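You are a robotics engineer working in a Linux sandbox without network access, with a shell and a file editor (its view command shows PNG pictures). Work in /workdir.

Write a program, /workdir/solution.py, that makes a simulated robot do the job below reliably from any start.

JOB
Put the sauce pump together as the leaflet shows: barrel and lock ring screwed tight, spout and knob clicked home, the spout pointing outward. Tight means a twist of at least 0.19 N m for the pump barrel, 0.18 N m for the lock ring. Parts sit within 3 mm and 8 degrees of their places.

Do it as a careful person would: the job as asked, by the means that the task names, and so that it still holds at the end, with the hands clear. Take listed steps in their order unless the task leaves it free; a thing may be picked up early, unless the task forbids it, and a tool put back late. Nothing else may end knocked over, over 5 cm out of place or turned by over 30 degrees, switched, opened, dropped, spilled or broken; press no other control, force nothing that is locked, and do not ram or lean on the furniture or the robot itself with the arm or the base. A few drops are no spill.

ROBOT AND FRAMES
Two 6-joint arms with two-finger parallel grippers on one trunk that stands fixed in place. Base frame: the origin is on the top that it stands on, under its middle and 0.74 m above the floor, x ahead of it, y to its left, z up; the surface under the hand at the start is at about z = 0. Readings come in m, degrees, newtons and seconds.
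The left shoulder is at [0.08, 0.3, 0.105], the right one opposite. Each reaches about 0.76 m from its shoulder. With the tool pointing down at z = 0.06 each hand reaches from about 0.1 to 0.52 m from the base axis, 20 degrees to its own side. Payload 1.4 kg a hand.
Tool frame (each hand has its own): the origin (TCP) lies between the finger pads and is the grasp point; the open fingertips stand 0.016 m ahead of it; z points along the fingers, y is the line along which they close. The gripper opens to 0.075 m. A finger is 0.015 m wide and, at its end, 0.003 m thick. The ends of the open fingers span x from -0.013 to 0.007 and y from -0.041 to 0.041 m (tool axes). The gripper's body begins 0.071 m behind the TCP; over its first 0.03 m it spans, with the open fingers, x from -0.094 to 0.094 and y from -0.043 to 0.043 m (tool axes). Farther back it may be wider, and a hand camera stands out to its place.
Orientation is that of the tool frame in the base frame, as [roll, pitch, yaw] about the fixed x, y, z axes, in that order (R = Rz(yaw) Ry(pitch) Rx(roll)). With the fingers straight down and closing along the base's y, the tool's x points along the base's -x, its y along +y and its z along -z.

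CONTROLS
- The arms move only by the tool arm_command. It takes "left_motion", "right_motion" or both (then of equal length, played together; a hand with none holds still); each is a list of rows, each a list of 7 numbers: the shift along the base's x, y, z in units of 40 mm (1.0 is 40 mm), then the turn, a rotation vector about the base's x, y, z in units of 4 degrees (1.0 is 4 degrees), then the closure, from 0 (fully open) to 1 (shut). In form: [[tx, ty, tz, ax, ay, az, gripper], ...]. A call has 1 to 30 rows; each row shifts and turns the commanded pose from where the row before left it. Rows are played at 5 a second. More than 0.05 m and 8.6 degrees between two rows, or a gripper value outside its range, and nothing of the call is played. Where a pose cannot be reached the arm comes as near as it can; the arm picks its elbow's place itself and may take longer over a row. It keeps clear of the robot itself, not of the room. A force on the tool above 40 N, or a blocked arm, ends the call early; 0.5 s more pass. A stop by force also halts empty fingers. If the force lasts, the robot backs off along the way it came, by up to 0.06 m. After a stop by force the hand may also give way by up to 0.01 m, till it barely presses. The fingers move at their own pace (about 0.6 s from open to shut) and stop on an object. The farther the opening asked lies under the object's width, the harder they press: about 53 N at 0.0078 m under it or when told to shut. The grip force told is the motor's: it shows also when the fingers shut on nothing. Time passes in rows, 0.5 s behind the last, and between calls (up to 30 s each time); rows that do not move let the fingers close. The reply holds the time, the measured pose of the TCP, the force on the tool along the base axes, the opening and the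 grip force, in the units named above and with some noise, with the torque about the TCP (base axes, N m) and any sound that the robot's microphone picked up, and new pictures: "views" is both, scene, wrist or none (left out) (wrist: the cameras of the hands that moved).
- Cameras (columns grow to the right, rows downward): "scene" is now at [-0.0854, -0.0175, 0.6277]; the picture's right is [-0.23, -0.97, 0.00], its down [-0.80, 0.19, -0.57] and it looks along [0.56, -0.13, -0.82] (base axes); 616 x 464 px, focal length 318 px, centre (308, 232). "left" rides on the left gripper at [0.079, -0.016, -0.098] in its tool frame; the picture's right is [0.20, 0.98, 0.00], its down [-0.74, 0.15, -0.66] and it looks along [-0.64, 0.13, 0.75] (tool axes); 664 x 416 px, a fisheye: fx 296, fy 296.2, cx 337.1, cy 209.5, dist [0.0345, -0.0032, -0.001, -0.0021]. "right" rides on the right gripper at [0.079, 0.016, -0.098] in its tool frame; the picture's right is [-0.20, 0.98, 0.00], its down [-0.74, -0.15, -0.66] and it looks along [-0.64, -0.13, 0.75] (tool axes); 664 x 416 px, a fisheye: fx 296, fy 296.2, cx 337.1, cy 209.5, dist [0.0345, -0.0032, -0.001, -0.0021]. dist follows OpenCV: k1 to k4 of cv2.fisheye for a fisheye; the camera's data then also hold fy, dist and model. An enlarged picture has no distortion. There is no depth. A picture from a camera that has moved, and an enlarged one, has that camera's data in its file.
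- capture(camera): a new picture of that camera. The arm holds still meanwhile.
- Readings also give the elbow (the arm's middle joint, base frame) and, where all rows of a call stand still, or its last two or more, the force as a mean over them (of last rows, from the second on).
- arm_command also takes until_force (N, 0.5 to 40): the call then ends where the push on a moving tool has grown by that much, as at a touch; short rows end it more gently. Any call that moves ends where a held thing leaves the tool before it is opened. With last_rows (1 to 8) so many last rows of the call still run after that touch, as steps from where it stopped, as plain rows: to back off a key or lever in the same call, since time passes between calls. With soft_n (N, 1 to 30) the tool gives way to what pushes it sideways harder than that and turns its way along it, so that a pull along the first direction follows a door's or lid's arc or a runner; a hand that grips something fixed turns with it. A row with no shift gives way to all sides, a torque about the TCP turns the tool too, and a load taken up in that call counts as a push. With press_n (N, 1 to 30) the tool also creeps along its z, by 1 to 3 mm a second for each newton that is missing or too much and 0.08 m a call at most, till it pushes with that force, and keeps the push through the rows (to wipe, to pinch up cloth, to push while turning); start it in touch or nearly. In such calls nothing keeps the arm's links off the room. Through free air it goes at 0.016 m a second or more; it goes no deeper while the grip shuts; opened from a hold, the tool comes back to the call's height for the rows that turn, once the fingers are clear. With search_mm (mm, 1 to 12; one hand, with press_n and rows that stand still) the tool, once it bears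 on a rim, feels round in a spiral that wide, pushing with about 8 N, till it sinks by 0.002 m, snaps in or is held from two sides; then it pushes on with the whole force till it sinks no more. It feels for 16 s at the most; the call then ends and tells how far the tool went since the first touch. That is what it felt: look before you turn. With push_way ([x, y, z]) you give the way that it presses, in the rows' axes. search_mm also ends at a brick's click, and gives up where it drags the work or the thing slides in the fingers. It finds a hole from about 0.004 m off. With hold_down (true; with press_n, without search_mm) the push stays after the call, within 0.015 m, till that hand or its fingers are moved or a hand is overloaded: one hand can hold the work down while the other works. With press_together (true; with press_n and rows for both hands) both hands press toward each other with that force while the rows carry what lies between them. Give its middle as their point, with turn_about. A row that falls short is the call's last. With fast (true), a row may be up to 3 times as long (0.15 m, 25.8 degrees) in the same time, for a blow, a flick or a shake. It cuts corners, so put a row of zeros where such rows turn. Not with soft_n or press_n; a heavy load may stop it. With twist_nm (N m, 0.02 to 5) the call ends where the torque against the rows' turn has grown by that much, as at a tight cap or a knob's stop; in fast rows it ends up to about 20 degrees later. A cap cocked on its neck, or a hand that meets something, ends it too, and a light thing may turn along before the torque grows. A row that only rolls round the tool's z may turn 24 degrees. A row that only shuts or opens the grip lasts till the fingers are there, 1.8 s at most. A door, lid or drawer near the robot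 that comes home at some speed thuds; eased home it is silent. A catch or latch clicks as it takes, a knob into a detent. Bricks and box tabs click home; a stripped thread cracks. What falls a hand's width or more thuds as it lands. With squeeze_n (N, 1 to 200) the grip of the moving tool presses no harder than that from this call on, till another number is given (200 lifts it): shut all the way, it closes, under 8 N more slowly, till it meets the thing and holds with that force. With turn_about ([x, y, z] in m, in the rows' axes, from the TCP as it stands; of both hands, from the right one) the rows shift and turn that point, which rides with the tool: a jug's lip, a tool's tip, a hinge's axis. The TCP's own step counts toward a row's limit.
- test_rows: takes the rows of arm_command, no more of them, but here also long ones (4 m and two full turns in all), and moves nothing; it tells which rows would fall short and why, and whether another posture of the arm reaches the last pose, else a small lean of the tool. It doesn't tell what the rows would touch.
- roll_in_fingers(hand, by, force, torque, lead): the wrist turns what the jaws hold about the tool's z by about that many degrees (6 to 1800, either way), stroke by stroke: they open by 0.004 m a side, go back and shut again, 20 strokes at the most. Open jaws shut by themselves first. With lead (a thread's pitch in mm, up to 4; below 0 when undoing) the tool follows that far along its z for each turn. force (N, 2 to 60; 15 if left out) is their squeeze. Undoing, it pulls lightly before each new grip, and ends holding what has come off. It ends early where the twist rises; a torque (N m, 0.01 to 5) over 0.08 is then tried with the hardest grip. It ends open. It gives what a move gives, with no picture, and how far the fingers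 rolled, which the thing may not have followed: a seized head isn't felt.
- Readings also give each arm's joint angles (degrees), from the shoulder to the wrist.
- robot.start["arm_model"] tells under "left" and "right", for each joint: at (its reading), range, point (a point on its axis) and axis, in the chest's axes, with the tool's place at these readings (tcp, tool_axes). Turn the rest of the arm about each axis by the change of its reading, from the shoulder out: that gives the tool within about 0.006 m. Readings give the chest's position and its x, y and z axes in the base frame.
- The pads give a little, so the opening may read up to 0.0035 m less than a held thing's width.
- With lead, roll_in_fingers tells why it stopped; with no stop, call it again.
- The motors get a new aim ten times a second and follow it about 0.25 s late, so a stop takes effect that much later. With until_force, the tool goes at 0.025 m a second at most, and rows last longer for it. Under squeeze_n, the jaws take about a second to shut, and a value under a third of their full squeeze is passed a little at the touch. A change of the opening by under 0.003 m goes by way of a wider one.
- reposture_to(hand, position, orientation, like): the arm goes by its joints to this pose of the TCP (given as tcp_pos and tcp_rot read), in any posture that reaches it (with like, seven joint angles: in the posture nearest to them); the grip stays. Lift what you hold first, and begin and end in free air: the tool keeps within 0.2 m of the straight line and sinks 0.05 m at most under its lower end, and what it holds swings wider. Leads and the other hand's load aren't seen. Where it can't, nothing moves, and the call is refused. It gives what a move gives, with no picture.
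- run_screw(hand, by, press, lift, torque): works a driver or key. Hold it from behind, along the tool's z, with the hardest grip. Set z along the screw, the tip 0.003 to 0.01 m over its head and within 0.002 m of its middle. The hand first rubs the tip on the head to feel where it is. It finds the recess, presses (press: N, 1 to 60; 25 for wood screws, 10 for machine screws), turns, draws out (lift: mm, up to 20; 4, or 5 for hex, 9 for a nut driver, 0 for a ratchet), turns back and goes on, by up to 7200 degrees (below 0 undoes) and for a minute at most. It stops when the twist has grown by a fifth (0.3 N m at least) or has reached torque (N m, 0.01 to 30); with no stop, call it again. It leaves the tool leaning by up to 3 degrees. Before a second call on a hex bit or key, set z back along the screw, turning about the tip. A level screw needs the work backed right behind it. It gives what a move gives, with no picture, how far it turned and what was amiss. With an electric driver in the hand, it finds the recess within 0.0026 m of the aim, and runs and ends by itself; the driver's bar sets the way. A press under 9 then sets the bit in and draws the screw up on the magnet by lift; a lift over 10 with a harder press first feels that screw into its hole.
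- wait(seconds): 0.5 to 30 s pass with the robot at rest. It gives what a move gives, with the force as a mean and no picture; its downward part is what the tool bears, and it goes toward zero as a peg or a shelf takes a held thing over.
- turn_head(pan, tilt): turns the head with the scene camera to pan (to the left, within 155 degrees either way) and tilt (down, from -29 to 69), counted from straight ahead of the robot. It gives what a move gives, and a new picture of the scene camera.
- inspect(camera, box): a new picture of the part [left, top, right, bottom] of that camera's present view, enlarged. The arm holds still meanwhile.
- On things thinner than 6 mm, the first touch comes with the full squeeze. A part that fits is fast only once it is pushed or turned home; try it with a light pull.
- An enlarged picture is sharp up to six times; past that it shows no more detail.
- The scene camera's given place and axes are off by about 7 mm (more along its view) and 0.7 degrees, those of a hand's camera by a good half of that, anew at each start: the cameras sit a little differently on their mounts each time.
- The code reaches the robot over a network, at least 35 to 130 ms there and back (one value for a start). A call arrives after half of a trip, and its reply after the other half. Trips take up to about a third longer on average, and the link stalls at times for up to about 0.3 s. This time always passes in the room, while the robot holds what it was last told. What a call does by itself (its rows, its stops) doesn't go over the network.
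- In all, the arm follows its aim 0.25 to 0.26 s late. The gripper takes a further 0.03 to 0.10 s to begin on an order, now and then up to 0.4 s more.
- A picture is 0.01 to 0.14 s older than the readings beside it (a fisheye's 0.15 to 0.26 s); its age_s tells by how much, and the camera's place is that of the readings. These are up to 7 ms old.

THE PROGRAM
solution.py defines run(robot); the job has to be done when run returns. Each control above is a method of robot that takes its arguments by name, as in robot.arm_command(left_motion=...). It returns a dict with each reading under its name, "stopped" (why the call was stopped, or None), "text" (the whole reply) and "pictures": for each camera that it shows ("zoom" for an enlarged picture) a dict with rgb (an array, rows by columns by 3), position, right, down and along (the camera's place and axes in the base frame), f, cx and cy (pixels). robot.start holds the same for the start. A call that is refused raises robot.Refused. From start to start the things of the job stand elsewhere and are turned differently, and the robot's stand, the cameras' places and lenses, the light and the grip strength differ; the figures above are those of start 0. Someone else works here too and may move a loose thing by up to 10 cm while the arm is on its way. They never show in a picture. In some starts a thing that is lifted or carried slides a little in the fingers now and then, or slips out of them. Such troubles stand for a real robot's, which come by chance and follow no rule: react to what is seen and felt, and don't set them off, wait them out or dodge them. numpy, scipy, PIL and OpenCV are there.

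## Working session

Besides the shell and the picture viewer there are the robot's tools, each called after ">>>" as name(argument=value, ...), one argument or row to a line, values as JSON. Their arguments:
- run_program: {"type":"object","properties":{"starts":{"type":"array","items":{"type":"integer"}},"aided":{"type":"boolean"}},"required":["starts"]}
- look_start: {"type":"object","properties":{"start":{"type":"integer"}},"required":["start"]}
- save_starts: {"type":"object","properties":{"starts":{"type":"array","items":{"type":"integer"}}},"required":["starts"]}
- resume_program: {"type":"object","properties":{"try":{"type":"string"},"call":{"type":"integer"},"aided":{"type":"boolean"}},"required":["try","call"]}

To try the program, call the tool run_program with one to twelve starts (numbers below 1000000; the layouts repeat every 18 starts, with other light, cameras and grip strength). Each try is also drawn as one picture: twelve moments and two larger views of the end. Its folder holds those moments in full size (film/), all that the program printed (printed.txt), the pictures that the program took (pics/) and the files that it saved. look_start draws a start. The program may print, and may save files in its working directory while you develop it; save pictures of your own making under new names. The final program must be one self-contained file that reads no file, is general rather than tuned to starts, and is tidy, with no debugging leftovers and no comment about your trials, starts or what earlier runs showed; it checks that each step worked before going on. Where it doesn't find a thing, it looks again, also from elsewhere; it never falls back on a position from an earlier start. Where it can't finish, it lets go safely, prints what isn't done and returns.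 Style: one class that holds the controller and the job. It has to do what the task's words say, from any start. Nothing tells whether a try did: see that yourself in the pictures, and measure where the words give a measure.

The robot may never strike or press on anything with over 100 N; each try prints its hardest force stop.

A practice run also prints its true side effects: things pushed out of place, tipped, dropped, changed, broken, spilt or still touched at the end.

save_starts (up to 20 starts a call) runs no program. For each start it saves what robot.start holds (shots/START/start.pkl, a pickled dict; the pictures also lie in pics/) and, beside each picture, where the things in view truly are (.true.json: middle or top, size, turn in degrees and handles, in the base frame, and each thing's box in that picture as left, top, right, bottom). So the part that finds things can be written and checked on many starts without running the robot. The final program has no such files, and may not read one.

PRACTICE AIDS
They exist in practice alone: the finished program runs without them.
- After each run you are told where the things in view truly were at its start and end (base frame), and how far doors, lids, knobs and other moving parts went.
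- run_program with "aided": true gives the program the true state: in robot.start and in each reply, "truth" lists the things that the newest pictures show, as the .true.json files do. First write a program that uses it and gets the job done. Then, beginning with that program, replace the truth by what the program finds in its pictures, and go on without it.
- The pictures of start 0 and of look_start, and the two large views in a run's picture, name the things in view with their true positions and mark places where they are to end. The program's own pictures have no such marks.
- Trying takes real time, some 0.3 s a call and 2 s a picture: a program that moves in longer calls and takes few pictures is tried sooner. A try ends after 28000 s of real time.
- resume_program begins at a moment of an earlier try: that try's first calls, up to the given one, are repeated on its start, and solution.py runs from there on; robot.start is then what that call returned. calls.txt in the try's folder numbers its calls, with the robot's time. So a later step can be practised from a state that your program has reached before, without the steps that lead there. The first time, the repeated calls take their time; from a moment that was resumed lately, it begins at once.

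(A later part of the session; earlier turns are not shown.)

>>> run_program(
  starts=[6,7,8,9,10,11,12,13,14,15,16,17],
  aided=true,
)

```text
start 6: the program ran to its end; ended at 1768 s after 776 calls; force stops 0; side effects: none; picture: runs/037_start6/film.png
truly, at the start (base frame, m): valve foot middle [0.271, -0.071, 0.022], turned -32.0 degrees; large ball middle [0.146, -0.152, 0.01], turned 158.0 degrees; small ball middle [0.269, -0.249, 0.007], turned 14.0 degrees; return spring middle [0.35, 0.016, 0.018], turned -166.0 degrees; plunger middle [0.43, -0.008, 0.05], turned 22.0 degrees; lid gasket middle [0.153, 0.044, 0.004], turned 123.0 degrees; pump lid middle [0.389, 0.089, 0.007], turned 1.0 degrees; portion collar middle [0.41, -0.299, 0.005], turned 63.0 degrees; portion collar middle [0.436, -0.243, 0.005], turned 92.0 degrees; pump barrel middle [0.275, 0.208, 0.05], turned 132.0 degrees; spout tube middle [0.443, -0.182, 0.068], turned -4.0 degrees; lock ring middle [0.405, 0.233, 0.009], turned -112.0 degrees; plunger knob middle [0.172, -0.205, 0.012], turned 81.0 degrees; drying block middle [0.363, -0.176, 0.017], turned -94.0 degrees; jet strainer middle [0.391, -0.453, 0.016], turned 90.0 degrees; jet strainer middle [0.347, -0.453, 0.016], turned 90.0 degrees
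truly, at the end (base frame, m): valve foot middle [0.242, 0.027, 0.022], turned 89.0 degrees; large ball middle [0.243, 0.001, 0.028], turned -176.0 degrees; plunger middle [0.242, 0.001, 0.116], turned 36.0 degrees; lid gasket middle [0.242, 0.0, 0.09], turned 62.0 degrees; pump lid middle [0.243, 0.025, 0.101], turned 88.0 degrees; portion collar middle [0.242, 0.001, 0.132], turned 139.0 degrees; portion collar middle [0.242, 0.001, 0.142], turned 104.0 degrees; pump barrel middle [0.242, 0.001, 0.068], turned 86.0 degrees; spout tube middle [0.243, 0.085, 0.097], turned 89.0 degrees; lock ring middle [0.242, 0.001, 0.117], turned -175.0 degrees; plunger knob middle [0.242, 0.001, 0.167], turned 95.0 degrees; jet strainer middle [0.259, -0.497, 0.016], turned 90.0 degrees; jet strainer middle [0.259, -0.453, 0.016], turned 90.0 degrees; spray header middle [0.305, -0.72, 0.02], turned -90.0 degrees; jet strainer middle [0.303, -0.497, 0.016], turned 90.0 degrees; jet strainer middle [0.303, -0.453, 0.016], turned 90.0 degrees
The pump is put together.
calls 776 clock 1761.3 cpu 186

start 7: the program ran to its end; ended at 1759 s after 784 calls; force stops 0; side effects: none; picture: runs/037_start7/film.png
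truly, at the start (base frame, m): valve foot middle [0.291, -0.075, 0.022], turned 105.0 degrees; large ball middle [0.365, -0.063, 0.01], turned -92.0 degrees; small ball middle [0.315, -0.315, 0.007], turned 84.0 degrees; return spring middle [0.352, 0.142, 0.018], turned 178.0 degrees; plunger middle [0.36, 0.058, 0.05], turned -164.0 degrees; lid gasket middle [0.212, 0.173, 0.004], turned 38.0 degrees; pump lid middle [0.439, -0.043, 0.007], turned -93.0 degrees; portion collar middle [0.229, -0.323, 0.005], turned -173.0 degrees; portion collar middle [0.415, -0.292, 0.005], turned -65.0 degrees; pump barrel middle [0.369, 0.248, 0.05], turned 138.0 degrees; spout tube middle [0.363, -0.237, 0.068], turned -20.0 degrees; lock ring middle [0.353, -0.388, 0.009], turned 75.0 degrees; plunger knob middle [0.08, -0.117, 0.012], turned 105.0 degrees; drying block middle [0.288, -0.209, 0.017], turned -110.0 degrees; jet strainer middle [0.391, -0.503, 0.016], turned 90.0 degrees; jet strainer middle [0.347, -0.503, 0.016], turned 90.0 degrees
truly, at the end (base frame, m): valve foot middle [0.221, 0.027, 0.022], turned 88.0 degrees; large ball middle [0.221, 0.001, 0.028], turned -36.0 degrees; return spring middle [0.221, 0.0, 0.048], turned 137.0 degrees; lid gasket middle [0.22, 0.0, 0.09], turned 14.0 degrees; pump lid middle [0.221, 0.026, 0.101], turned 88.0 degrees; portion collar middle [0.22, 0.0, 0.142], turned -76.0 degrees; portion collar middle [0.22, 0.0, 0.132], turned -7.0 degrees; pump barrel middle [0.22, 0.001, 0.068], turned 75.0 degrees; spout tube middle [0.223, 0.085, 0.097], turned 88.0 degrees; lock ring middle [0.22, 0.001, 0.117], turned 137.0 degrees; plunger knob middle [0.22, 0.0, 0.167], turned 104.0 degrees; jet strainer middle [0.259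, -0.547, 0.016], turned 90.0 degrees; jet strainer middle [0.259, -0.503, 0.016], turned 90.0 degrees; jet strainer middle [0.303, -0.547, 0.016], turned 90.0 degrees; jet strainer middle [0.303, -0.503, 0.016], turned 90.0 degrees; spray header middle [0.305, -0.77, 0.02], turned -90.0 degrees
The pump is put together.
calls 784 clock 1756.8 cpu 201

start 8: the program ran to its end; ended at 2362 s after 986 calls; force stops 0; side effects: none; picture: runs/037_start8/film.png
truly, at the start (base frame, m): valve foot middle [0.316, 0.172, 0.022], turned -11.0 degrees; large ball middle [0.398, -0.148, 0.01], turned -87.0 degrees; return spring middle [0.243, -0.121, 0.018], turned -59.0 degrees; plunger middle [0.307, 0.061, 0.05], turned -76.0 degrees; lid gasket middle [0.322, -0.121, 0.004], turned -34.0 degrees; pump lid middle [0.437, 0.024, 0.007], turned -101.0 degrees; portion collar middle [0.104, -0.038, 0.005], turned 57.0 degrees; portion collar middle [0.317, -0.32, 0.005], turned 115.0 degrees; pump barrel middle [0.154, 0.129, 0.05], turned 124.0 degrees; spout tube middle [0.435, -0.211, 0.068], turned 11.0 degrees; lock ring middle [0.412, -0.117, 0.009], turned 89.0 degrees; plunger knob middle [0.306, -0.033, 0.012], turned 157.0 degrees; drying block middle [0.356, -0.226, 0.017], turned -79.0 degrees; jet strainer middle [0.391, -0.453, 0.016], turned 90.0 degrees; jet strainer middle [0.347, -0.453, 0.016], turned 90.0 degrees; jet strainer middle [0.303, -0.453, 0.016], turned 90.0 degrees
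truly, at the end (base frame, m): valve foot middle [0.251, -0.013, 0.022], turned 93.0 degrees; small ball middle [0.249, 0.02, 0.025], turned 78.0 degrees; return spring middle [0.253, -0.039, 0.048], turned -50.0 degrees; plunger middle [0.253, -0.039, 0.116], turned -88.0 degrees; lid gasket middle [0.253, -0.039, 0.09], turned -28.0 degrees; pump lid middle [0.251, -0.014, 0.101], turned 93.0 degrees; portion collar middle [0.209, -0.179, 0.005], turned 28.0 degrees; portion collar middle [0.317, -0.32, 0.005], turned 115.0 degrees; pump barrel middle [0.252, -0.039, 0.068], turned 127.0 degrees; spout tube middle [0.247, 0.045, 0.097], turned 94.0 degrees; lock ring middle [0.252, -0.039, 0.124], turned 75.0 degrees; plunger knob middle [0.306, -0.033, 0.012], turned 157.0 degrees; jet strainer middle [0.259, -0.497, 0.016], turned 90.0 degrees; spray header middle [0.305, -0.72, 0.02], turned -90.0 degrees; jet strainer middle [0.259, -0.453, 0.016], turned 90.0 degrees; white divider middle [0.371, 0.72, 0.033], turned -90.0 degrees
Trouble: the pump is not where it was.
Trouble: the small ball cannot be lined up with its seat.
Trouble: something is in the way of the left hand.
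Trouble: something is in the way of the left hand.
Trouble: something is in the way of the left hand.
Trouble: something is in the way of the left hand.
Trouble: something is in the way of the left hand.
Not done: fitting the ring, fitting the collar, fitting the second collar, fitting the knob.
calls 986 clock 2361.5 cpu 395

start 9: the program ran to its end; ended at 1539 s after 796 calls; force stops 0; side effects: none; picture: runs/037_start9/film.png
truly, at the start (base frame, m): valve foot middle [0.232, 0.01, 0.022], turned 36.0 degrees; large ball middle [0.237, -0.431, 0.01], turned -101.0 degrees; return spring middle [0.083, -0.011, 0.018], turned 1.0 degrees; plunger middle [0.472, 0.21, 0.05], turned 70.0 degrees; lid gasket middle [0.409, 0.158, 0.004], turned -95.0 degrees; pump lid middle [0.377, -0.018, 0.007], turned -96.0 degrees; portion collar middle [0.378, -0.151, 0.005], turned -70.0 degrees; portion collar middle [0.23, -0.193, 0.005], turned 133.0 degrees; pump barrel middle [0.312, 0.223, 0.05], turned 123.0 degrees; spout tube middle [0.345, -0.256, 0.068], turned 14.0 degrees; lock ring middle [0.227, -0.123, 0.009], turned -22.0 degrees; plunger knob middle [0.289, -0.379, 0.012], turned 175.0 degrees; drying block middle [0.267, -0.276, 0.017], turned -76.0 degrees; jet strainer middle [0.341, -0.503, 0.016], turned 90.0 degrees; sauce pump leaflet middle [0.562, -0.106, 0.133], turned -91.0 degrees; jet strainer middle [0.297, -0.503, 0.016], turned 90.0 degrees
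truly, at the end (base frame, m): valve foot middle [0.223, 0.026, 0.022], turned 84.0 degrees; small ball middle [0.226, 0.058, 0.025], turned 161.0 degrees; return spring middle [0.22, 0.0, 0.048], turned 137.0 degrees; plunger middle [0.221, 0.001, 0.116], turned 20.0 degrees; lid gasket middle [0.22, 0.001, 0.09], turned -144.0 degrees; pump lid middle [0.223, 0.025, 0.101], turned 85.0 degrees; portion collar middle [0.221, 0.001, 0.132], turned -46.0 degrees; portion collar middle [0.221, 0.001, 0.142], turned 129.0 degrees; pump barrel middle [0.221, 0.0, 0.068], turned 70.0 degrees; spout tube middle [0.228, 0.084, 0.097], turned 86.0 degrees; lock ring middle [0.221, 0.0, 0.117], turned -67.0 degrees; plunger knob middle [0.221, 0.001, 0.167], turned -114.0 degrees; jet strainer middle [0.209, -0.547, 0.016], turned 90.0 degrees; jet strainer middle [0.209, -0.503, 0.016], turned 90.0 degrees; jet strainer middle [0.253, -0.547, 0.016], turned 90.0 degrees; jet strainer middle [0.253, -0.503, 0.016], turned 90.0 degrees
Trouble: the lid is not where it was.
The pump is put together.
calls 796 clock 1537.3 cpu 221

start 10: the program did not end by itself; ended at 18 s after 18 calls; force stops 0; side effects: none; picture: runs/037_start10/film.png
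truly, at the start (base frame, m): valve foot middle [0.111, -0.109, 0.022], turned -86.0 degrees; large ball middle [0.435, -0.005, 0.01], turned 113.0 degrees; small ball middle [0.431, -0.221, 0.007], turned 66.0 degrees; return spring middle [0.263, 0.268, 0.018], turned 68.0 degrees; plunger middle [0.2, 0.259, 0.05], turned 79.0 degrees; lid gasket middle [0.212, -0.031, 0.004], turned -4.0 degrees; pump lid middle [0.336, 0.023, 0.007], turned -87.0 degrees; portion collar middle [0.179, -0.242, 0.005], turned 61.0 degrees; portion collar middle [0.431, -0.068, 0.005], turned -34.0 degrees; pump barrel middle [0.215, 0.077, 0.05], turned -91.0 degrees; spout tube middle [0.36, -0.155, 0.068], turned 0.0 degrees; lock ring middle [0.172, -0.338, 0.009], turned -6.0 degrees; plunger knob middle [0.344, -0.223, 0.012], turned -138.0 degrees; jet strainer middle [0.341, -0.403, 0.016], turned 90.0 degrees; jet strainer middle [0.297, -0.403, 0.016], turned 90.0 degrees; jet strainer middle [0.341, -0.447, 0.016], turned 90.0 degrees
truly, at the end (base frame, m): valve foot middle [0.111, -0.109, 0.022], turned -86.0 degrees; large ball middle [0.435, -0.005, 0.01], turned 113.0 degrees; return spring middle [0.263, 0.268, 0.018], turned 68.0 degrees; plunger middle [0.2, 0.259, 0.05], turned 79.0 degrees; lid gasket middle [0.212, -0.031, 0.004], turned -4.0 degrees; pump lid middle [0.336, 0.023, 0.007], turned -87.0 degrees; portion collar middle [0.179, -0.242, 0.005], turned 61.0 degrees; portion collar middle [0.431, -0.068, 0.005], turned -34.0 degrees; pump barrel middle [0.215, 0.077, 0.05], turned -91.0 degrees; spout tube middle [0.36, -0.155, 0.068], turned 0.0 degrees; lock ring middle [0.172, -0.338, 0.009], turned -6.0 degrees; plunger knob middle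 [0.344, -0.223, 0.012], turned -138.0 degrees; spray header middle [0.255, -0.67, 0.02], turned -90.0 degrees; jet strainer middle [0.209, -0.447, 0.016], turned 90.0 degrees; jet strainer middle [0.209, -0.403, 0.016], turned 90.0 degrees; jet strainer middle [0.253, -0.447, 0.016], turned 90.0 degrees

start 11: the program ran to its end; ended at 1949 s after 819 calls; force stops 0; side effects: none; picture: runs/037_start11/film.png
truly, at the start (base frame, m): valve foot middle [0.278, 0.091, 0.022], turned -170.0 degrees; large ball middle [0.449, -0.283, 0.01], turned 88.0 degrees; return spring middle [0.398, 0.106, 0.018], turned 173.0 degrees; plunger middle [0.148, 0.163, 0.05], turned 94.0 degrees; lid gasket middle [0.383, 0.205, 0.004], turned -76.0 degrees; pump lid middle [0.414, -0.063, 0.007], turned -105.0 degrees; portion collar middle [0.313, -0.135, 0.005], turned -88.0 degrees; pump barrel middle [0.505, 0.251, 0.05], turned 27.0 degrees; spout tube middle [0.4, -0.236, 0.068], turned -11.0 degrees; lock ring middle [0.276, -0.022, 0.009], turned -156.0 degrees; plunger knob middle [0.331, -0.318, 0.012], turned 163.0 degrees; drying block middle [0.321, -0.221, 0.017], turned -101.0 degrees; jet strainer middle [0.391, -0.453, 0.016], turned 90.0 degrees; jet strainer middle [0.347, -0.453, 0.016], turned 90.0 degrees; jet strainer middle [0.303, -0.453, 0.016], turned 90.0 degrees; strainer block middle [0.325, -0.475, 0.007], turned -90.0 degrees
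truly, at the end (base frame, m): valve foot middle [0.149, -0.016, 0.022], turned 111.0 degrees; small ball middle [0.138, 0.014, 0.025], turned 36.0 degrees; return spring middle [0.159, -0.04, 0.048], turned 166.0 degrees; plunger middle [0.159, -0.04, 0.116], turned 84.0 degrees; pump lid middle [0.149, -0.017, 0.101], turned 111.0 degrees; portion collar middle [0.159, -0.04, 0.142], turned 2.0 degrees; portion collar middle [0.159, -0.04, 0.132], turned -52.0 degrees; pump barrel middle [0.158, -0.04, 0.068], turned -50.0 degrees; spout tube middle [0.129, 0.038, 0.097], turned 111.0 degrees; lock ring middle [0.158, -0.04, 0.117], turned -164.0 degrees; plunger knob middle [0.159, -0.04, 0.167], turned -131.0 degrees; jet strainer middle [0.259, -0.497, 0.016], turned 90.0 degrees; jet strainer middle [0.259, -0.453, 0.016], turned 90.0 degrees; spray header middle [0.305, -0.72, 0.02], turned -90.0 degrees; jet strainer middle [0.303, -0.497, 0.016], turned 90.0 degrees; jet strainer middle [0.303, -0.453, 0.016], turned 90.0 degrees
Trouble: the spring slipped out of the fingers.
The pump is put together.
calls 819 clock 1945.8 cpu 223

start 12: the program ran to its end; ended at 1841 s after 834 calls; force stops 0; side effects: none; picture: runs/037_start12/film.png
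truly, at the start (base frame, m): valve foot middle [0.332, 0.073, 0.022], turned 65.0 degrees; large ball middle [0.199, -0.173, 0.01], turned -25.0 degrees; return spring middle [0.199, -0.125, 0.018], turned 101.0 degrees; lid gasket middle [0.346, 0.395, 0.004], turned 89.0 degrees; pump lid middle [0.174, 0.148, 0.007], turned -11.0 degrees; portion collar middle [0.245, -0.27, 0.005], turned -147.0 degrees; portion collar middle [0.196, 0.049, 0.005], turned 76.0 degrees; pump barrel middle [0.391, 0.206, 0.05], turned -31.0 degrees; spout tube middle [0.433, -0.065, 0.068], turned 1.0 degrees; lock ring middle [0.513, -0.19, 0.009], turned 99.0 degrees; plunger knob middle [0.121, 0.011, 0.012], turned -125.0 degrees; jet strainer middle [0.391, -0.353, 0.016], turned 90.0 degrees; jet strainer middle [0.347, -0.353, 0.016], turned 90.0 degrees; jet strainer middle [0.391, -0.397, 0.016], turned 90.0 degrees; jet strainer middle [0.303, -0.353, 0.016], turned 90.0 degrees; jet strainer middle [0.347, -0.397, 0.016], turned 90.0 degrees
truly, at the end (base frame, m): valve foot middle [0.268, 0.043, 0.022], turned 65.0 degrees; large ball middle [0.257, 0.019, 0.028], turned 94.0 degrees; small ball middle [0.282, 0.072, 0.025], turned -177.0 degrees; return spring middle [0.256, 0.02, 0.048], turned 98.0 degrees; plunger middle [0.257, 0.019, 0.116], turned 2.0 degrees; pump lid middle [0.267, 0.042, 0.101], turned 65.0 degrees; portion collar middle [0.257, 0.019, 0.132], turned -83.0 degrees; portion collar middle [0.257, 0.019, 0.142], turned 35.0 degrees; pump barrel middle [0.256, 0.02, 0.068], turned -72.0 degrees; spout tube middle [0.292, 0.095, 0.097], turned 65.0 degrees; lock ring middle [0.256, 0.02, 0.117], turned 107.0 degrees; plunger knob middle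 [0.257, 0.019, 0.167], turned -105.0 degrees; spray header middle [0.305, -0.62, 0.02], turned -90.0 degrees; jet strainer middle [0.259, -0.397, 0.016], turned 90.0 degrees
The pump is put together.
calls 834 clock 1838.3 cpu 197

start 13: the program ran to its end; ended at 1994 s after 874 calls; force stops 0; side effects: none; picture: runs/037_start13/film.png
truly, at the start (base frame, m): valve foot middle [0.169, -0.191, 0.022], turned 110.0 degrees; large ball middle [0.336, -0.119, 0.01], turned 69.0 degrees; return spring middle [0.452, 0.201, 0.018], turned -145.0 degrees; plunger middle [0.355, 0.212, 0.05], turned 166.0 degrees; lid gasket middle [0.273, -0.094, 0.004], turned 81.0 degrees; pump lid middle [0.432, 0.037, 0.007], turned 123.0 degrees; portion collar middle [0.223, -0.311, 0.005], turned 40.0 degrees; portion collar middle [0.431, -0.317, 0.005], turned -123.0 degrees; pump barrel middle [0.138, 0.17, 0.05], turned -25.0 degrees; spout tube middle [0.406, -0.216, 0.068], turned -10.0 degrees; lock ring middle [0.427, -0.087, 0.009], turned 84.0 degrees; plunger knob middle [0.157, 0.019, 0.012], turned 162.0 degrees; drying block middle [0.327, -0.202, 0.017], turned -100.0 degrees; jet strainer middle [0.391, -0.453, 0.016], turned 90.0 degrees; jet strainer middle [0.347, -0.453, 0.016], turned 90.0 degrees; jet strainer middle [0.303, -0.453, 0.016], turned 90.0 degrees
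truly, at the end (base frame, m): valve foot middle [0.278, 0.02, 0.022], turned 101.0 degrees; small ball middle [0.272, 0.051, 0.025], turned 117.0 degrees; lid gasket middle [0.283, -0.006, 0.09], turned 71.0 degrees; pump lid middle [0.278, 0.019, 0.101], turned 101.0 degrees; portion collar middle [0.283, -0.006, 0.132], turned 126.0 degrees; portion collar middle [0.283, -0.006, 0.142], turned -66.0 degrees; pump barrel middle [0.283, -0.006, 0.068], turned -58.0 degrees; spout tube middle [0.266, 0.077, 0.097], turned 102.0 degrees; lock ring middle [0.283, -0.006, 0.117], turned 97.0 degrees; plunger knob middle [0.283, -0.006, 0.167], turned 114.0 degrees; jet strainer middle [0.259, -0.453, 0.016], turned 90.0 degrees; spray header middle [0.305, -0.72, 0.02], turned -90.0 degrees; jet strainer middle [0.303, -0.497, 0.016], turned 90.0 degrees; jet strainer middle [0.303, -0.453, 0.016], turned 90.0 degrees; strainer block middle [0.325, -0.475, 0.007], turned -90.0 degrees
Trouble: the foot is not where it was.
Trouble: the small ball cannot be lined up with its seat.
The pump is put together.
calls 874 clock 1991.0 cpu 261

start 14: the program did not end by itself; ended at 18 s after 18 calls; force stops 0; side effects: none; picture: runs/037_start14/film.png
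truly, at the start (base frame, m): valve foot middle [0.317, 0.155, 0.022], turned 17.0 degrees; large ball middle [0.494, -0.221, 0.01], turned 149.0 degrees; small ball middle [0.233, -0.26, 0.007], turned 143.0 degrees; return spring middle [0.25, 0.012, 0.018], turned -17.0 degrees; plunger middle [0.182, 0.326, 0.05], turned -59.0 degrees; lid gasket middle [0.117, -0.093, 0.004], turned -7.0 degrees; pump lid middle [0.449, 0.05, 0.007], turned -94.0 degrees; portion collar middle [0.328, -0.212, 0.005], turned 28.0 degrees; portion collar middle [0.234, -0.206, 0.005], turned -82.0 degrees; pump barrel middle [0.141, 0.129, 0.05], turned -123.0 degrees; spout tube middle [0.417, -0.099, 0.068], turned -5.0 degrees; lock ring middle [0.332, 0.032, 0.009], turned -116.0 degrees; plunger knob middle [0.299, -0.277, 0.012], turned 76.0 degrees; jet strainer middle [0.391, -0.353, 0.016], turned 90.0 degrees; jet strainer middle [0.347, -0.353, 0.016], turned 90.0 degrees; jet strainer middle [0.391, -0.397, 0.016], turned 90.0 degrees
truly, at the end (base frame, m): valve foot middle [0.317, 0.155, 0.022], turned 17.0 degrees; large ball middle [0.494, -0.221, 0.01], turned 149.0 degrees; return spring middle [0.25, 0.012, 0.018], turned -17.0 degrees; plunger middle [0.182, 0.326, 0.05], turned -59.0 degrees; lid gasket middle [0.117, -0.093, 0.004], turned -7.0 degrees; pump lid middle [0.449, 0.05, 0.007], turned -94.0 degrees; portion collar middle [0.328, -0.212, 0.005], turned 28.0 degrees; portion collar middle [0.234, -0.206, 0.005], turned -82.0 degrees; pump barrel middle [0.141, 0.129, 0.05], turned -123.0 degrees; spout tube middle [0.417, -0.099, 0.068], turned -5.0 degrees; lock ring middle [0.332, 0.032, 0.009], turned -116.0 degrees; plunger knob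 middle [0.299, -0.277, 0.012], turned 76.0 degrees; spray header middle [0.305, -0.62, 0.02], turned -90.0 degrees; jet strainer middle [0.259, -0.397, 0.016], turned 90.0 degrees; jet strainer middle [0.259, -0.353, 0.016], turned 90.0 degrees; jet strainer middle [0.303, -0.397, 0.016], turned 90.0 degrees

start 15: the program ran to its end; ended at 1169 s after 535 calls; force stops 0; side effects: none; picture: runs/037_start15/film.png
truly, at the start (base frame, m): valve foot middle [0.393, -0.204, 0.022], turned 9.0 degrees; large ball middle [0.14, -0.265, 0.01], turned -89.0 degrees; return spring middle [0.285, 0.111, 0.018], turned 113.0 degrees; plunger middle [0.422, 0.119, 0.05], turned 156.0 degrees; lid gasket middle [0.317, 0.013, 0.004], turned -106.0 degrees; pump lid middle [0.42, -0.045, 0.007], turned -99.0 degrees; portion collar middle [0.302, -0.455, 0.005], turned 38.0 degrees; pump barrel middle [0.12, 0.121, 0.05], turned 137.0 degrees; spout tube middle [0.393, -0.343, 0.068], turned -5.0 degrees; lock ring middle [0.287, -0.18, 0.009], turned 167.0 degrees; plunger knob middle [0.434, -0.44, 0.012], turned -10.0 degrees; drying block middle [0.313, -0.337, 0.017], turned -95.0 degrees; sauce pump leaflet middle [0.62, -0.153, 0.133], turned -91.0 degrees; yellow divider middle [0.411, 0.62, 0.033], turned -90.0 degrees; white divider middle [0.371, 0.62, 0.033], turned -90.0 degrees; white divider middle [0.451, 0.62, 0.033], turned -90.0 degrees
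truly, at the end (base frame, m): valve foot middle [0.22, 0.027, 0.022], turned 90.0 degrees; large ball middle [0.14, -0.265, 0.01], turned -89.0 degrees; small ball middle [0.299, -0.121, 0.007], turned -64.0 degrees; return spring middle [0.346, 0.187, 0.018], turned 123.0 degrees; plunger middle [0.422, 0.119, 0.05], turned 156.0 degrees; lid gasket middle [0.317, 0.013, 0.004], turned -106.0 degrees; pump lid middle [0.42, -0.045, 0.007], turned -99.0 degrees; portion collar middle [0.302, -0.455, 0.005], turned 38.0 degrees; portion collar middle [0.33, -0.09, 0.005], turned -119.0 degrees; pump barrel middle [0.12, 0.121, 0.05], turned 137.0 degrees; spout tube middle [0.393, -0.343, 0.068], turned -5.0 degrees; lock ring middle [0.275, -0.18, 0.009], turned 165.0 degrees; plunger knob middle [0.434, -0.44, 0.012], turned -10.0 degrees; jet strainer middle [0.259, -0.597, 0.016], turned 90.0 degrees; jet strainer middle [0.259, -0.553, 0.016], turned 90.0 degrees; jet strainer middle [0.303, -0.597, 0.016], turned 90.0 degrees
Trouble: no hand gets at the large ball.
Trouble: no hand gets at the large ball.
Trouble: no hand gets at the large ball.
Trouble: the ring slipped out of the fingers.
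Trouble: the ring slipped out of the fingers.
Not done: fitting the large ball, fitting the small ball, fitting the barrel, fitting the spring, fitting the plunger, fitting the gasket, fitting the lid, fitting the spout, fitting the ring, fitting the collar, fitting the second collar, fitting the knob.
calls 535 clock 1169.3 cpu 293

start 16: the program ran to its end; ended at 1846 s after 824 calls; force stops 0; side effects: none; picture: runs/037_start16/film.png
truly, at the start (base frame, m): valve foot middle [0.432, 0.168, 0.022], turned -29.0 degrees; large ball middle [0.133, -0.139, 0.01], turned -16.0 degrees; return spring middle [0.252, 0.296, 0.018], turned -76.0 degrees; plunger middle [0.233, 0.126, 0.05], turned -50.0 degrees; lid gasket middle [0.166, 0.22, 0.004], turned -118.0 degrees; pump lid middle [0.443, -0.046, 0.007], turned 96.0 degrees; portion collar middle [0.198, -0.257, 0.005], turned -104.0 degrees; pump barrel middle [0.303, 0.024, 0.05], turned 178.0 degrees; spout tube middle [0.445, -0.18, 0.068], turned 11.0 degrees; lock ring middle [0.189, 0.006, 0.009], turned -19.0 degrees; plunger knob middle [0.42, -0.322, 0.012], turned -74.0 degrees; drying block middle [0.366, -0.196, 0.017], turned -79.0 degrees; jet strainer middle [0.391, -0.453, 0.016], turned 90.0 degrees; jet strainer middle [0.347, -0.453, 0.016], turned 90.0 degrees; jet strainer middle [0.303, -0.453, 0.016], turned 90.0 degrees; strainer block middle [0.325, -0.475, 0.007], turned -90.0 degrees
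truly, at the end (base frame, m): valve foot middle [0.181, -0.016, 0.022], turned 92.0 degrees; large ball middle [0.181, -0.041, 0.028], turned -46.0 degrees; plunger middle [0.181, -0.041, 0.116], turned -50.0 degrees; lid gasket middle [0.182, -0.042, 0.09], turned -115.0 degrees; pump lid middle [0.181, -0.017, 0.101], turned 91.0 degrees; portion collar middle [0.182, -0.042, 0.142], turned 156.0 degrees; portion collar middle [0.182, -0.042, 0.132], turned -28.0 degrees; pump barrel middle [0.181, -0.042, 0.068], turned 150.0 degrees; spout tube middle [0.179, 0.042, 0.097], turned 91.0 degrees; lock ring middle [0.181, -0.042, 0.117], turned -46.0 degrees; plunger knob middle [0.181, -0.041, 0.167], turned -12.0 degrees; jet strainer middle [0.259, -0.497, 0.016], turned 90.0 degrees; jet strainer middle [0.259, -0.453, 0.016], turned 90.0 degrees; spray header middle [0.305, -0.72, 0.02], turned -90.0 degrees; strainer block middle [0.325, -0.475, 0.007], turned -90.0 degrees
The pump is put together.
calls 824 clock 1843.8 cpu 192

start 17: the program ran to its end; ended at 1770 s after 810 calls; force stops 0; side effects: none; picture: runs/037_start17/film.png
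truly, at the start (base frame, m): valve foot middle [0.262, 0.164, 0.022], turned 115.0 degrees; large ball middle [0.11, -0.03, 0.01], turned -178.0 degrees; return spring middle [0.139, 0.161, 0.018], turned -176.0 degrees; plunger middle [0.404, -0.002, 0.05], turned 156.0 degrees; lid gasket middle [0.294, 0.367, 0.004], turned -136.0 degrees; pump lid middle [0.458, 0.138, 0.007], turned -97.0 degrees; portion collar middle [0.24, -0.231, 0.005], turned -135.0 degrees; portion collar middle [0.139, 0.018, 0.005], turned -149.0 degrees; pump barrel middle [0.214, 0.027, 0.05], turned -5.0 degrees; spout tube middle [0.447, -0.118, 0.068], turned -7.0 degrees; lock ring middle [0.475, 0.001, 0.009], turned -106.0 degrees; plunger knob middle [0.375, -0.192, 0.012], turned -153.0 degrees; jet strainer middle [0.391, -0.353, 0.016], turned 90.0 degrees; jet strainer middle [0.347, -0.353, 0.016], turned 90.0 degrees; jet strainer middle [0.391, -0.397, 0.016], turned 90.0 degrees; jet strainer middle [0.303, -0.353, 0.016], turned 90.0 degrees
truly, at the end (base frame, m): valve foot middle [0.257, 0.005, 0.022], turned 91.0 degrees; large ball middle [0.258, -0.022, 0.028], turned -134.0 degrees; small ball middle [0.256, 0.036, 0.025], turned 22.0 degrees; return spring middle [0.257, -0.021, 0.048], turned 156.0 degrees; plunger middle [0.258, -0.021, 0.116], turned 158.0 degrees; pump lid middle [0.257, 0.004, 0.101], turned 91.0 degrees; portion collar middle [0.258, -0.022, 0.142], turned -89.0 degrees; portion collar middle [0.258, -0.022, 0.132], turned -134.0 degrees; pump barrel middle [0.257, -0.021, 0.068], turned -4.0 degrees; spout tube middle [0.256, 0.063, 0.097], turned 91.0 degrees; lock ring middle [0.257, -0.021, 0.117], turned -72.0 degrees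; plunger knob middle [0.258, -0.021, 0.167], turned -107.0 degrees; spray header middle [0.305, -0.62, 0.02], turned -90.0 degrees; jet strainer middle [0.259, -0.397, 0.016], turned 90.0 degrees
The pump is put together.
calls 810 clock 1765.9 cpu 195
```

```bash
cd /workdir; for s in 10 14; do ls runs/037_start$s; cat runs/037_start$s/printed.txt; tail -n 8 runs/037_start$s/log.txt; tail -n 3 runs/037_start$s/calls.txt | cut -c1-200; done; free -m; cat /sys/fs/cgroup/memory.max /sys/fs/cgroup/memory.events /sys/fs/cgroup/memory.peak 2>/dev/null
```

```text
calls.txt
cp_survey.pkl
film
film.png
log.txt
pics
printed.txt
solution.py
[0] ## checkpoint survey clock 0.0 cpu 1
16 17.9 s inspect
17 18.0 s inspect
18 18.1 s inspect
calls.txt
cp_survey.pkl
film
film.png
fit_0018_spout.jpg
log.txt
pics
printed.txt
solution.py
[0] ## checkpoint survey clock 0.0 cpu 1
[18]   find lid 0.88 [451.16  74.46] -94
[18]   find stand 0.73 [389.73 -96.78] -5
[18]   fit spout 0.78 at [389.07 -96.72   4.01] d [ 0.34 -0.03  0.01] w [-0.02  0.29 -0.11]
[18]   find barrel 0.66 [141.42 128.85] -0
[18]   find foot 0.67 [292.3  146.91] 18
[18]   find plunger 0.76 [182.23 325.82] -0
16 17.8 s inspect
17 17.9 s inspect
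18 17.9 s inspect
               total        used        free      shared  buff/cache   available
Mem:            3987         461        2792          13         971        3525
Swap:              0           0           0
```

```bash
cd /workdir && for s in 6 7 8 9 11 12 13 16 17; do echo == $s; grep -h "REGRIP\|STROKE\|AFTER" runs/037_start$s/log.txt | sed -E 's/^\[[0-9]+\] +//; s/REGRIP height ([0-9.]+) rel ([0-9]+) foot (-?[0-9]+).*/h\1 r\2 f\3/; s/STROKE ([lr])[a-z]+ (-?[0-9]+) of (-?[0-9]+).*/\1(\2\/\3)/' | tr '\n' ' ' | sed 's/AFTER rel \([0-9.]*\) foot \([-0-9.]*\)/AFTER r\1 f\2\n/g' | sed 's/\.0 f/ f/g'; done
```

```text
== 6
REGRIP height 24.2 rel 357 foot 90.0 l(-180/-180) REGRIP height 23.2 rel 181 foot 90.0 l(-180/-180) REGRIP height 22.2 rel 5 foot 90.0 l(-180/-180) REGRIP height 21.3 rel 185 foot 90.0 l(-180/-180) REGRIP height 20.3 rel 5 foot 90.0 l(-180/-180) REGRIP height 19.3 rel 186 foot 89.0 l(-171/-180) REGRIP height 18.4 rel 14 foot 90.0 l(-32/-45) REGRIP height 18.2 rel 358 foot 88.0 l(-2/-45) AFTER r358 f88.0
 REGRIP height 114.1 rel 109 foot 88.0 r(-170/-170) REGRIP height 113.2 rel 301 foot 88.0 r(-170/-170) REGRIP height 112.2 rel 129 foot 88.0 r(-180/-180) REGRIP height 111.3 rel 311 foot 88.0 r(-180/-180) REGRIP height 110.4 rel 129 foot 88.0 r(-180/-180) REGRIP height 109.5 rel 308 foot 88.0 r(-180/-180) REGRIP height 108.3 rel 128 foot 88.0 r(-25/-180) REGRIP height 108.0 rel 103 foot 89.0 r(-5/-45) REGRIP height 108.0 rel 98 foot 89.0 r(-2/-45) AFTER r96 f89.0
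 == 7
REGRIP height 24.2 rel 346 foot 90.0 l(-180/-180) REGRIP height 23.3 rel 164 foot 90.0 l(-180/-180) REGRIP height 22.3 rel 336 foot 90.0 l(-180/-180) REGRIP height 21.3 rel 155 foot 90.0 l(-180/-180) REGRIP height 20.3 rel 335 foot 90.0 l(-180/-180) REGRIP height 19.4 rel 156 foot 89.0 l(-151/-180) REGRIP height 18.8 rel 5 foot 90.0 l(-19/-45) REGRIP height 18.4 rel 346 foot 89.0 l(-12/-45) AFTER r346 f89.0
 REGRIP height 113.8 rel 59 foot 89.0 r(-170/-170) REGRIP height 112.8 rel 249 foot 88.0 r(-179/-180) REGRIP height 112.0 rel 71 foot 88.0 r(-179/-180) REGRIP height 111.0 rel 253 foot 88.0 r(-180/-180) REGRIP height 110.0 rel 76 foot 88.0 r(-179/-180) REGRIP height 109.0 rel 257 foot 88.0 r(-180/-180) REGRIP height 108.3 rel 78 foot 88.0 l(-21/-180) REGRIP height 108.4 rel 57 foot 88.0 l(-9/-45) REGRIP height 108.0 rel 50 foot 88.0 l(-12/-45) AFTER r49 f88.0
 == 8
REGRIP height 24.2 rel 34 foot 92.0 l(-180/-180) REGRIP height 23.3 rel 213 foot 92.0 l(-179/-180) REGRIP height 22.3 rel 35 foot 91.0 l(-180/-180) REGRIP height 21.4 rel 215 foot 91.0 l(-180/-180) REGRIP height 20.6 rel 34 foot 91.0 l(-179/-180) REGRIP height 19.6 rel 214 foot 91.0 l(-159/-180) REGRIP height 18.6 rel 54 foot 92.0 l(-16/-45) REGRIP height 18.2 rel 40 foot 92.0 l(-15/-45) AFTER r34 f93.0
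 == 9
REGRIP height 24.3 rel 346 foot 90.0 l(-180/-180) REGRIP height 23.6 rel 165 foot 90.0 l(-180/-180) REGRIP height 22.8 rel 341 foot 90.0 l(-180/-180) REGRIP height 21.7 rel 156 foot 90.0 l(-180/-180) REGRIP height 20.7 rel 336 foot 90.0 l(-180/-180) REGRIP height 19.7 rel 156 foot 90.0 l(-155/-180) REGRIP height 18.9 rel 358 foot 93.0 l(-22/-45) REGRIP height 18.3 rel 346 foot 83.0 l(-3/-45) AFTER r346 f83.0
 REGRIP height 113.9 rel 219 foot 83.0 r(-160/-160) REGRIP height 113.1 rel 61 foot 83.0 r(-160/-160) REGRIP height 112.3 rel 262 foot 83.0 r(-160/-160) REGRIP height 111.2 rel 102 foot 83.0 r(-159/-160) REGRIP height 110.3 rel 303 foot 83.0 r(-160/-160) REGRIP height 109.5 rel 144 foot 83.0 l(-150/-150) REGRIP height 108.7 rel 356 foot 83.0 l(-142/-150) REGRIP height 108.2 rel 214 foot 84.0 l(-8/-45) REGRIP height 107.9 rel 209 foot 85.0 l(-11/-45) AFTER r209 f84.0
 == 11
REGRIP height 24.3 rel 200 foot 110.0 l(-180/-180) REGRIP height 23.2 rel 19 foot 110.0 l(-180/-180) REGRIP height 22.3 rel 199 foot 110.0 l(-180/-180) REGRIP height 21.4 rel 18 foot 110.0 l(-180/-180) REGRIP height 20.4 rel 198 foot 110.0 l(-179/-180) REGRIP height 19.4 rel 18 foot 110.0 l(-160/-180) REGRIP height 18.6 rel 214 foot 112.0 l(-16/-45) REGRIP height 18.2 rel 200 foot 112.0 l(-8/-45) AFTER r200 f111.0
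 REGRIP height 114.1 rel 99 foot 111.0 r(-159/-160) REGRIP height 113.2 rel 301 foot 111.0 r(-159/-160) REGRIP height 112.3 rel 143 foot 111.0 r(-179/-180) REGRIP height 110.8 rel 323 foot 111.0 l(-180/-180) REGRIP height 109.9 rel 142 foot 111.0 l(-180/-180) REGRIP height 108.9 rel 323 foot 111.0 l(-180/-180) REGRIP height 108.2 rel 143 foot 111.0 l(-47/-180) REGRIP height 107.9 rel 96 foot 111.0 l(-8/-45) REGRIP height 107.8 rel 89 foot 111.0 l(-4/-45) AFTER r85 f111.0
 == 12
REGRIP height 24.2 rel 224 foot 70.0 l(-180/-180) REGRIP height 23.5 rel 46 foot 70.0 l(-180/-180) REGRIP height 22.5 rel 229 foot 70.0 l(-181/-180) REGRIP height 21.7 rel 54 foot 70.0 l(-180/-180) REGRIP height 20.6 rel 235 foot 69.0 l(-180/-180) REGRIP height 19.7 rel 57 foot 68.0 l(-177/-180) REGRIP height 18.8 rel 238 foot 70.0 l(-24/-45) REGRIP height 18.4 rel 224 foot 69.0 l(-4/-45) AFTER r224 f68.0
 REGRIP height 114.0 rel 58 foot 66.0 l(-150/-150) REGRIP height 113.2 rel 268 foot 66.0 l(-170/-170) REGRIP height 112.2 rel 100 foot 66.0 l(-150/-150) REGRIP height 111.4 rel 309 foot 66.0 l(-150/-150) REGRIP height 110.7 rel 159 foot 66.0 l(-150/-150) REGRIP height 109.6 rel 9 foot 66.0 l(-150/-150) REGRIP height 108.9 rel 220 foot 65.0 l(-149/-150) REGRIP height 107.9 rel 70 foot 65.0 l(-19/-150) REGRIP height 108.2 rel 50 foot 66.0 l(-4/-45) REGRIP height 108.2 rel 46 foot 66.0 l(-8/-45) AFTER r42 f65.0
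 == 13
REGRIP height 24.1 rel 200 foot 110.0 r(-180/-180) REGRIP height 23.2 rel 15 foot 110.0 r(-179/-180) REGRIP height 22.3 rel 195 foot 110.0 r(-179/-180) REGRIP height 21.2 rel 16 foot 109.0 r(-180/-180) REGRIP height 20.1 rel 196 foot 109.0 r(-180/-180) REGRIP height 19.1 rel 16 foot 109.0 r(-160/-180) REGRIP height 18.3 rel 217 foot 108.0 r(-20/-45) REGRIP height 18.2 rel 200 foot 107.0 r(-11/-45) AFTER r200 f101.0
 REGRIP height 114.1 rel 9 foot 101.0 r(-160/-160) REGRIP height 113.2 rel 212 foot 101.0 r(-159/-160) REGRIP height 112.0 rel 53 foot 101.0 r(-170/-170) REGRIP height 111.2 rel 243 foot 101.0 r(-170/-170) REGRIP height 110.1 rel 73 foot 101.0 r(-170/-170) REGRIP height 109.4 rel 262 foot 101.0 r(-179/-180) REGRIP height 108.3 rel 83 foot 101.0 r(-77/-180) REGRIP height 108.0 rel 6 foot 101.0 r(-9/-45) REGRIP height 107.9 rel 359 foot 101.0 r(-5/-45) AFTER r356 f101.0
 == 16
REGRIP height 24.2 rel 59 foot 90.0 l(-180/-180) REGRIP height 23.2 rel 236 foot 90.0 l(-180/-180) REGRIP height 22.4 rel 55 foot 90.0 l(-180/-180) REGRIP height 21.3 rel 235 foot 90.0 l(-180/-180) REGRIP height 20.2 rel 55 foot 90.0 l(-180/-180) REGRIP height 19.4 rel 235 foot 90.0 l(-160/-180) REGRIP height 18.5 rel 71 foot 94.0 l(-15/-45) REGRIP height 18.1 rel 59 foot 94.0 l(-15/-45) AFTER r58 f94.0
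 REGRIP height 114.1 rel 236 foot 94.0 r(-180/-180) REGRIP height 113.3 rel 56 foot 94.0 r(-180/-180) REGRIP height 112.3 rel 237 foot 94.0 r(-180/-180) REGRIP height 111.1 rel 57 foot 94.0 r(-180/-180) REGRIP height 110.1 rel 237 foot 94.0 r(-180/-180) REGRIP height 109.2 rel 57 foot 94.0 r(-180/-180) REGRIP height 108.1 rel 238 foot 94.0 r(-8/-180) REGRIP height 108.0 rel 232 foot 92.0 r(-7/-45) REGRIP height 107.9 rel 226 foot 92.0 r(-5/-45) AFTER r222 f92.0
 == 17
REGRIP height 24.2 rel 265 foot 90.0 l(-180/-180) REGRIP height 23.2 rel 87 foot 90.0 l(-180/-180) REGRIP height 22.4 rel 270 foot 90.0 l(-180/-180) REGRIP height 21.5 rel 94 foot 90.0 l(-179/-180) REGRIP height 20.5 rel 275 foot 90.0 l(-180/-180) REGRIP height 19.4 rel 95 foot 90.0 l(-174/-180) REGRIP height 18.6 rel 279 foot 92.0 l(-31/-45) REGRIP height 18.3 rel 264 foot 92.0 l(-1/-45) AFTER r265 f91.0
 REGRIP height 113.6 rel 211 foot 91.0 r(-169/-170) REGRIP height 112.7 rel 43 foot 91.0 r(-170/-170) REGRIP height 111.8 rel 233 foot 91.0 r(-170/-170) REGRIP height 110.9 rel 63 foot 91.0 r(-169/-170) REGRIP height 109.8 rel 255 foot 91.0 r(-180/-180) REGRIP height 109.1 rel 74 foot 91.0 r(-179/-180) REGRIP height 108.2 rel 255 foot 91.0 l(-49/-140) REGRIP height 107.9 rel 206 foot 91.0 l(-6/-45) REGRIP height 107.8 rel 201 foot 91.0 l(-5/-45) AFTER r197 f91.0
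 
```

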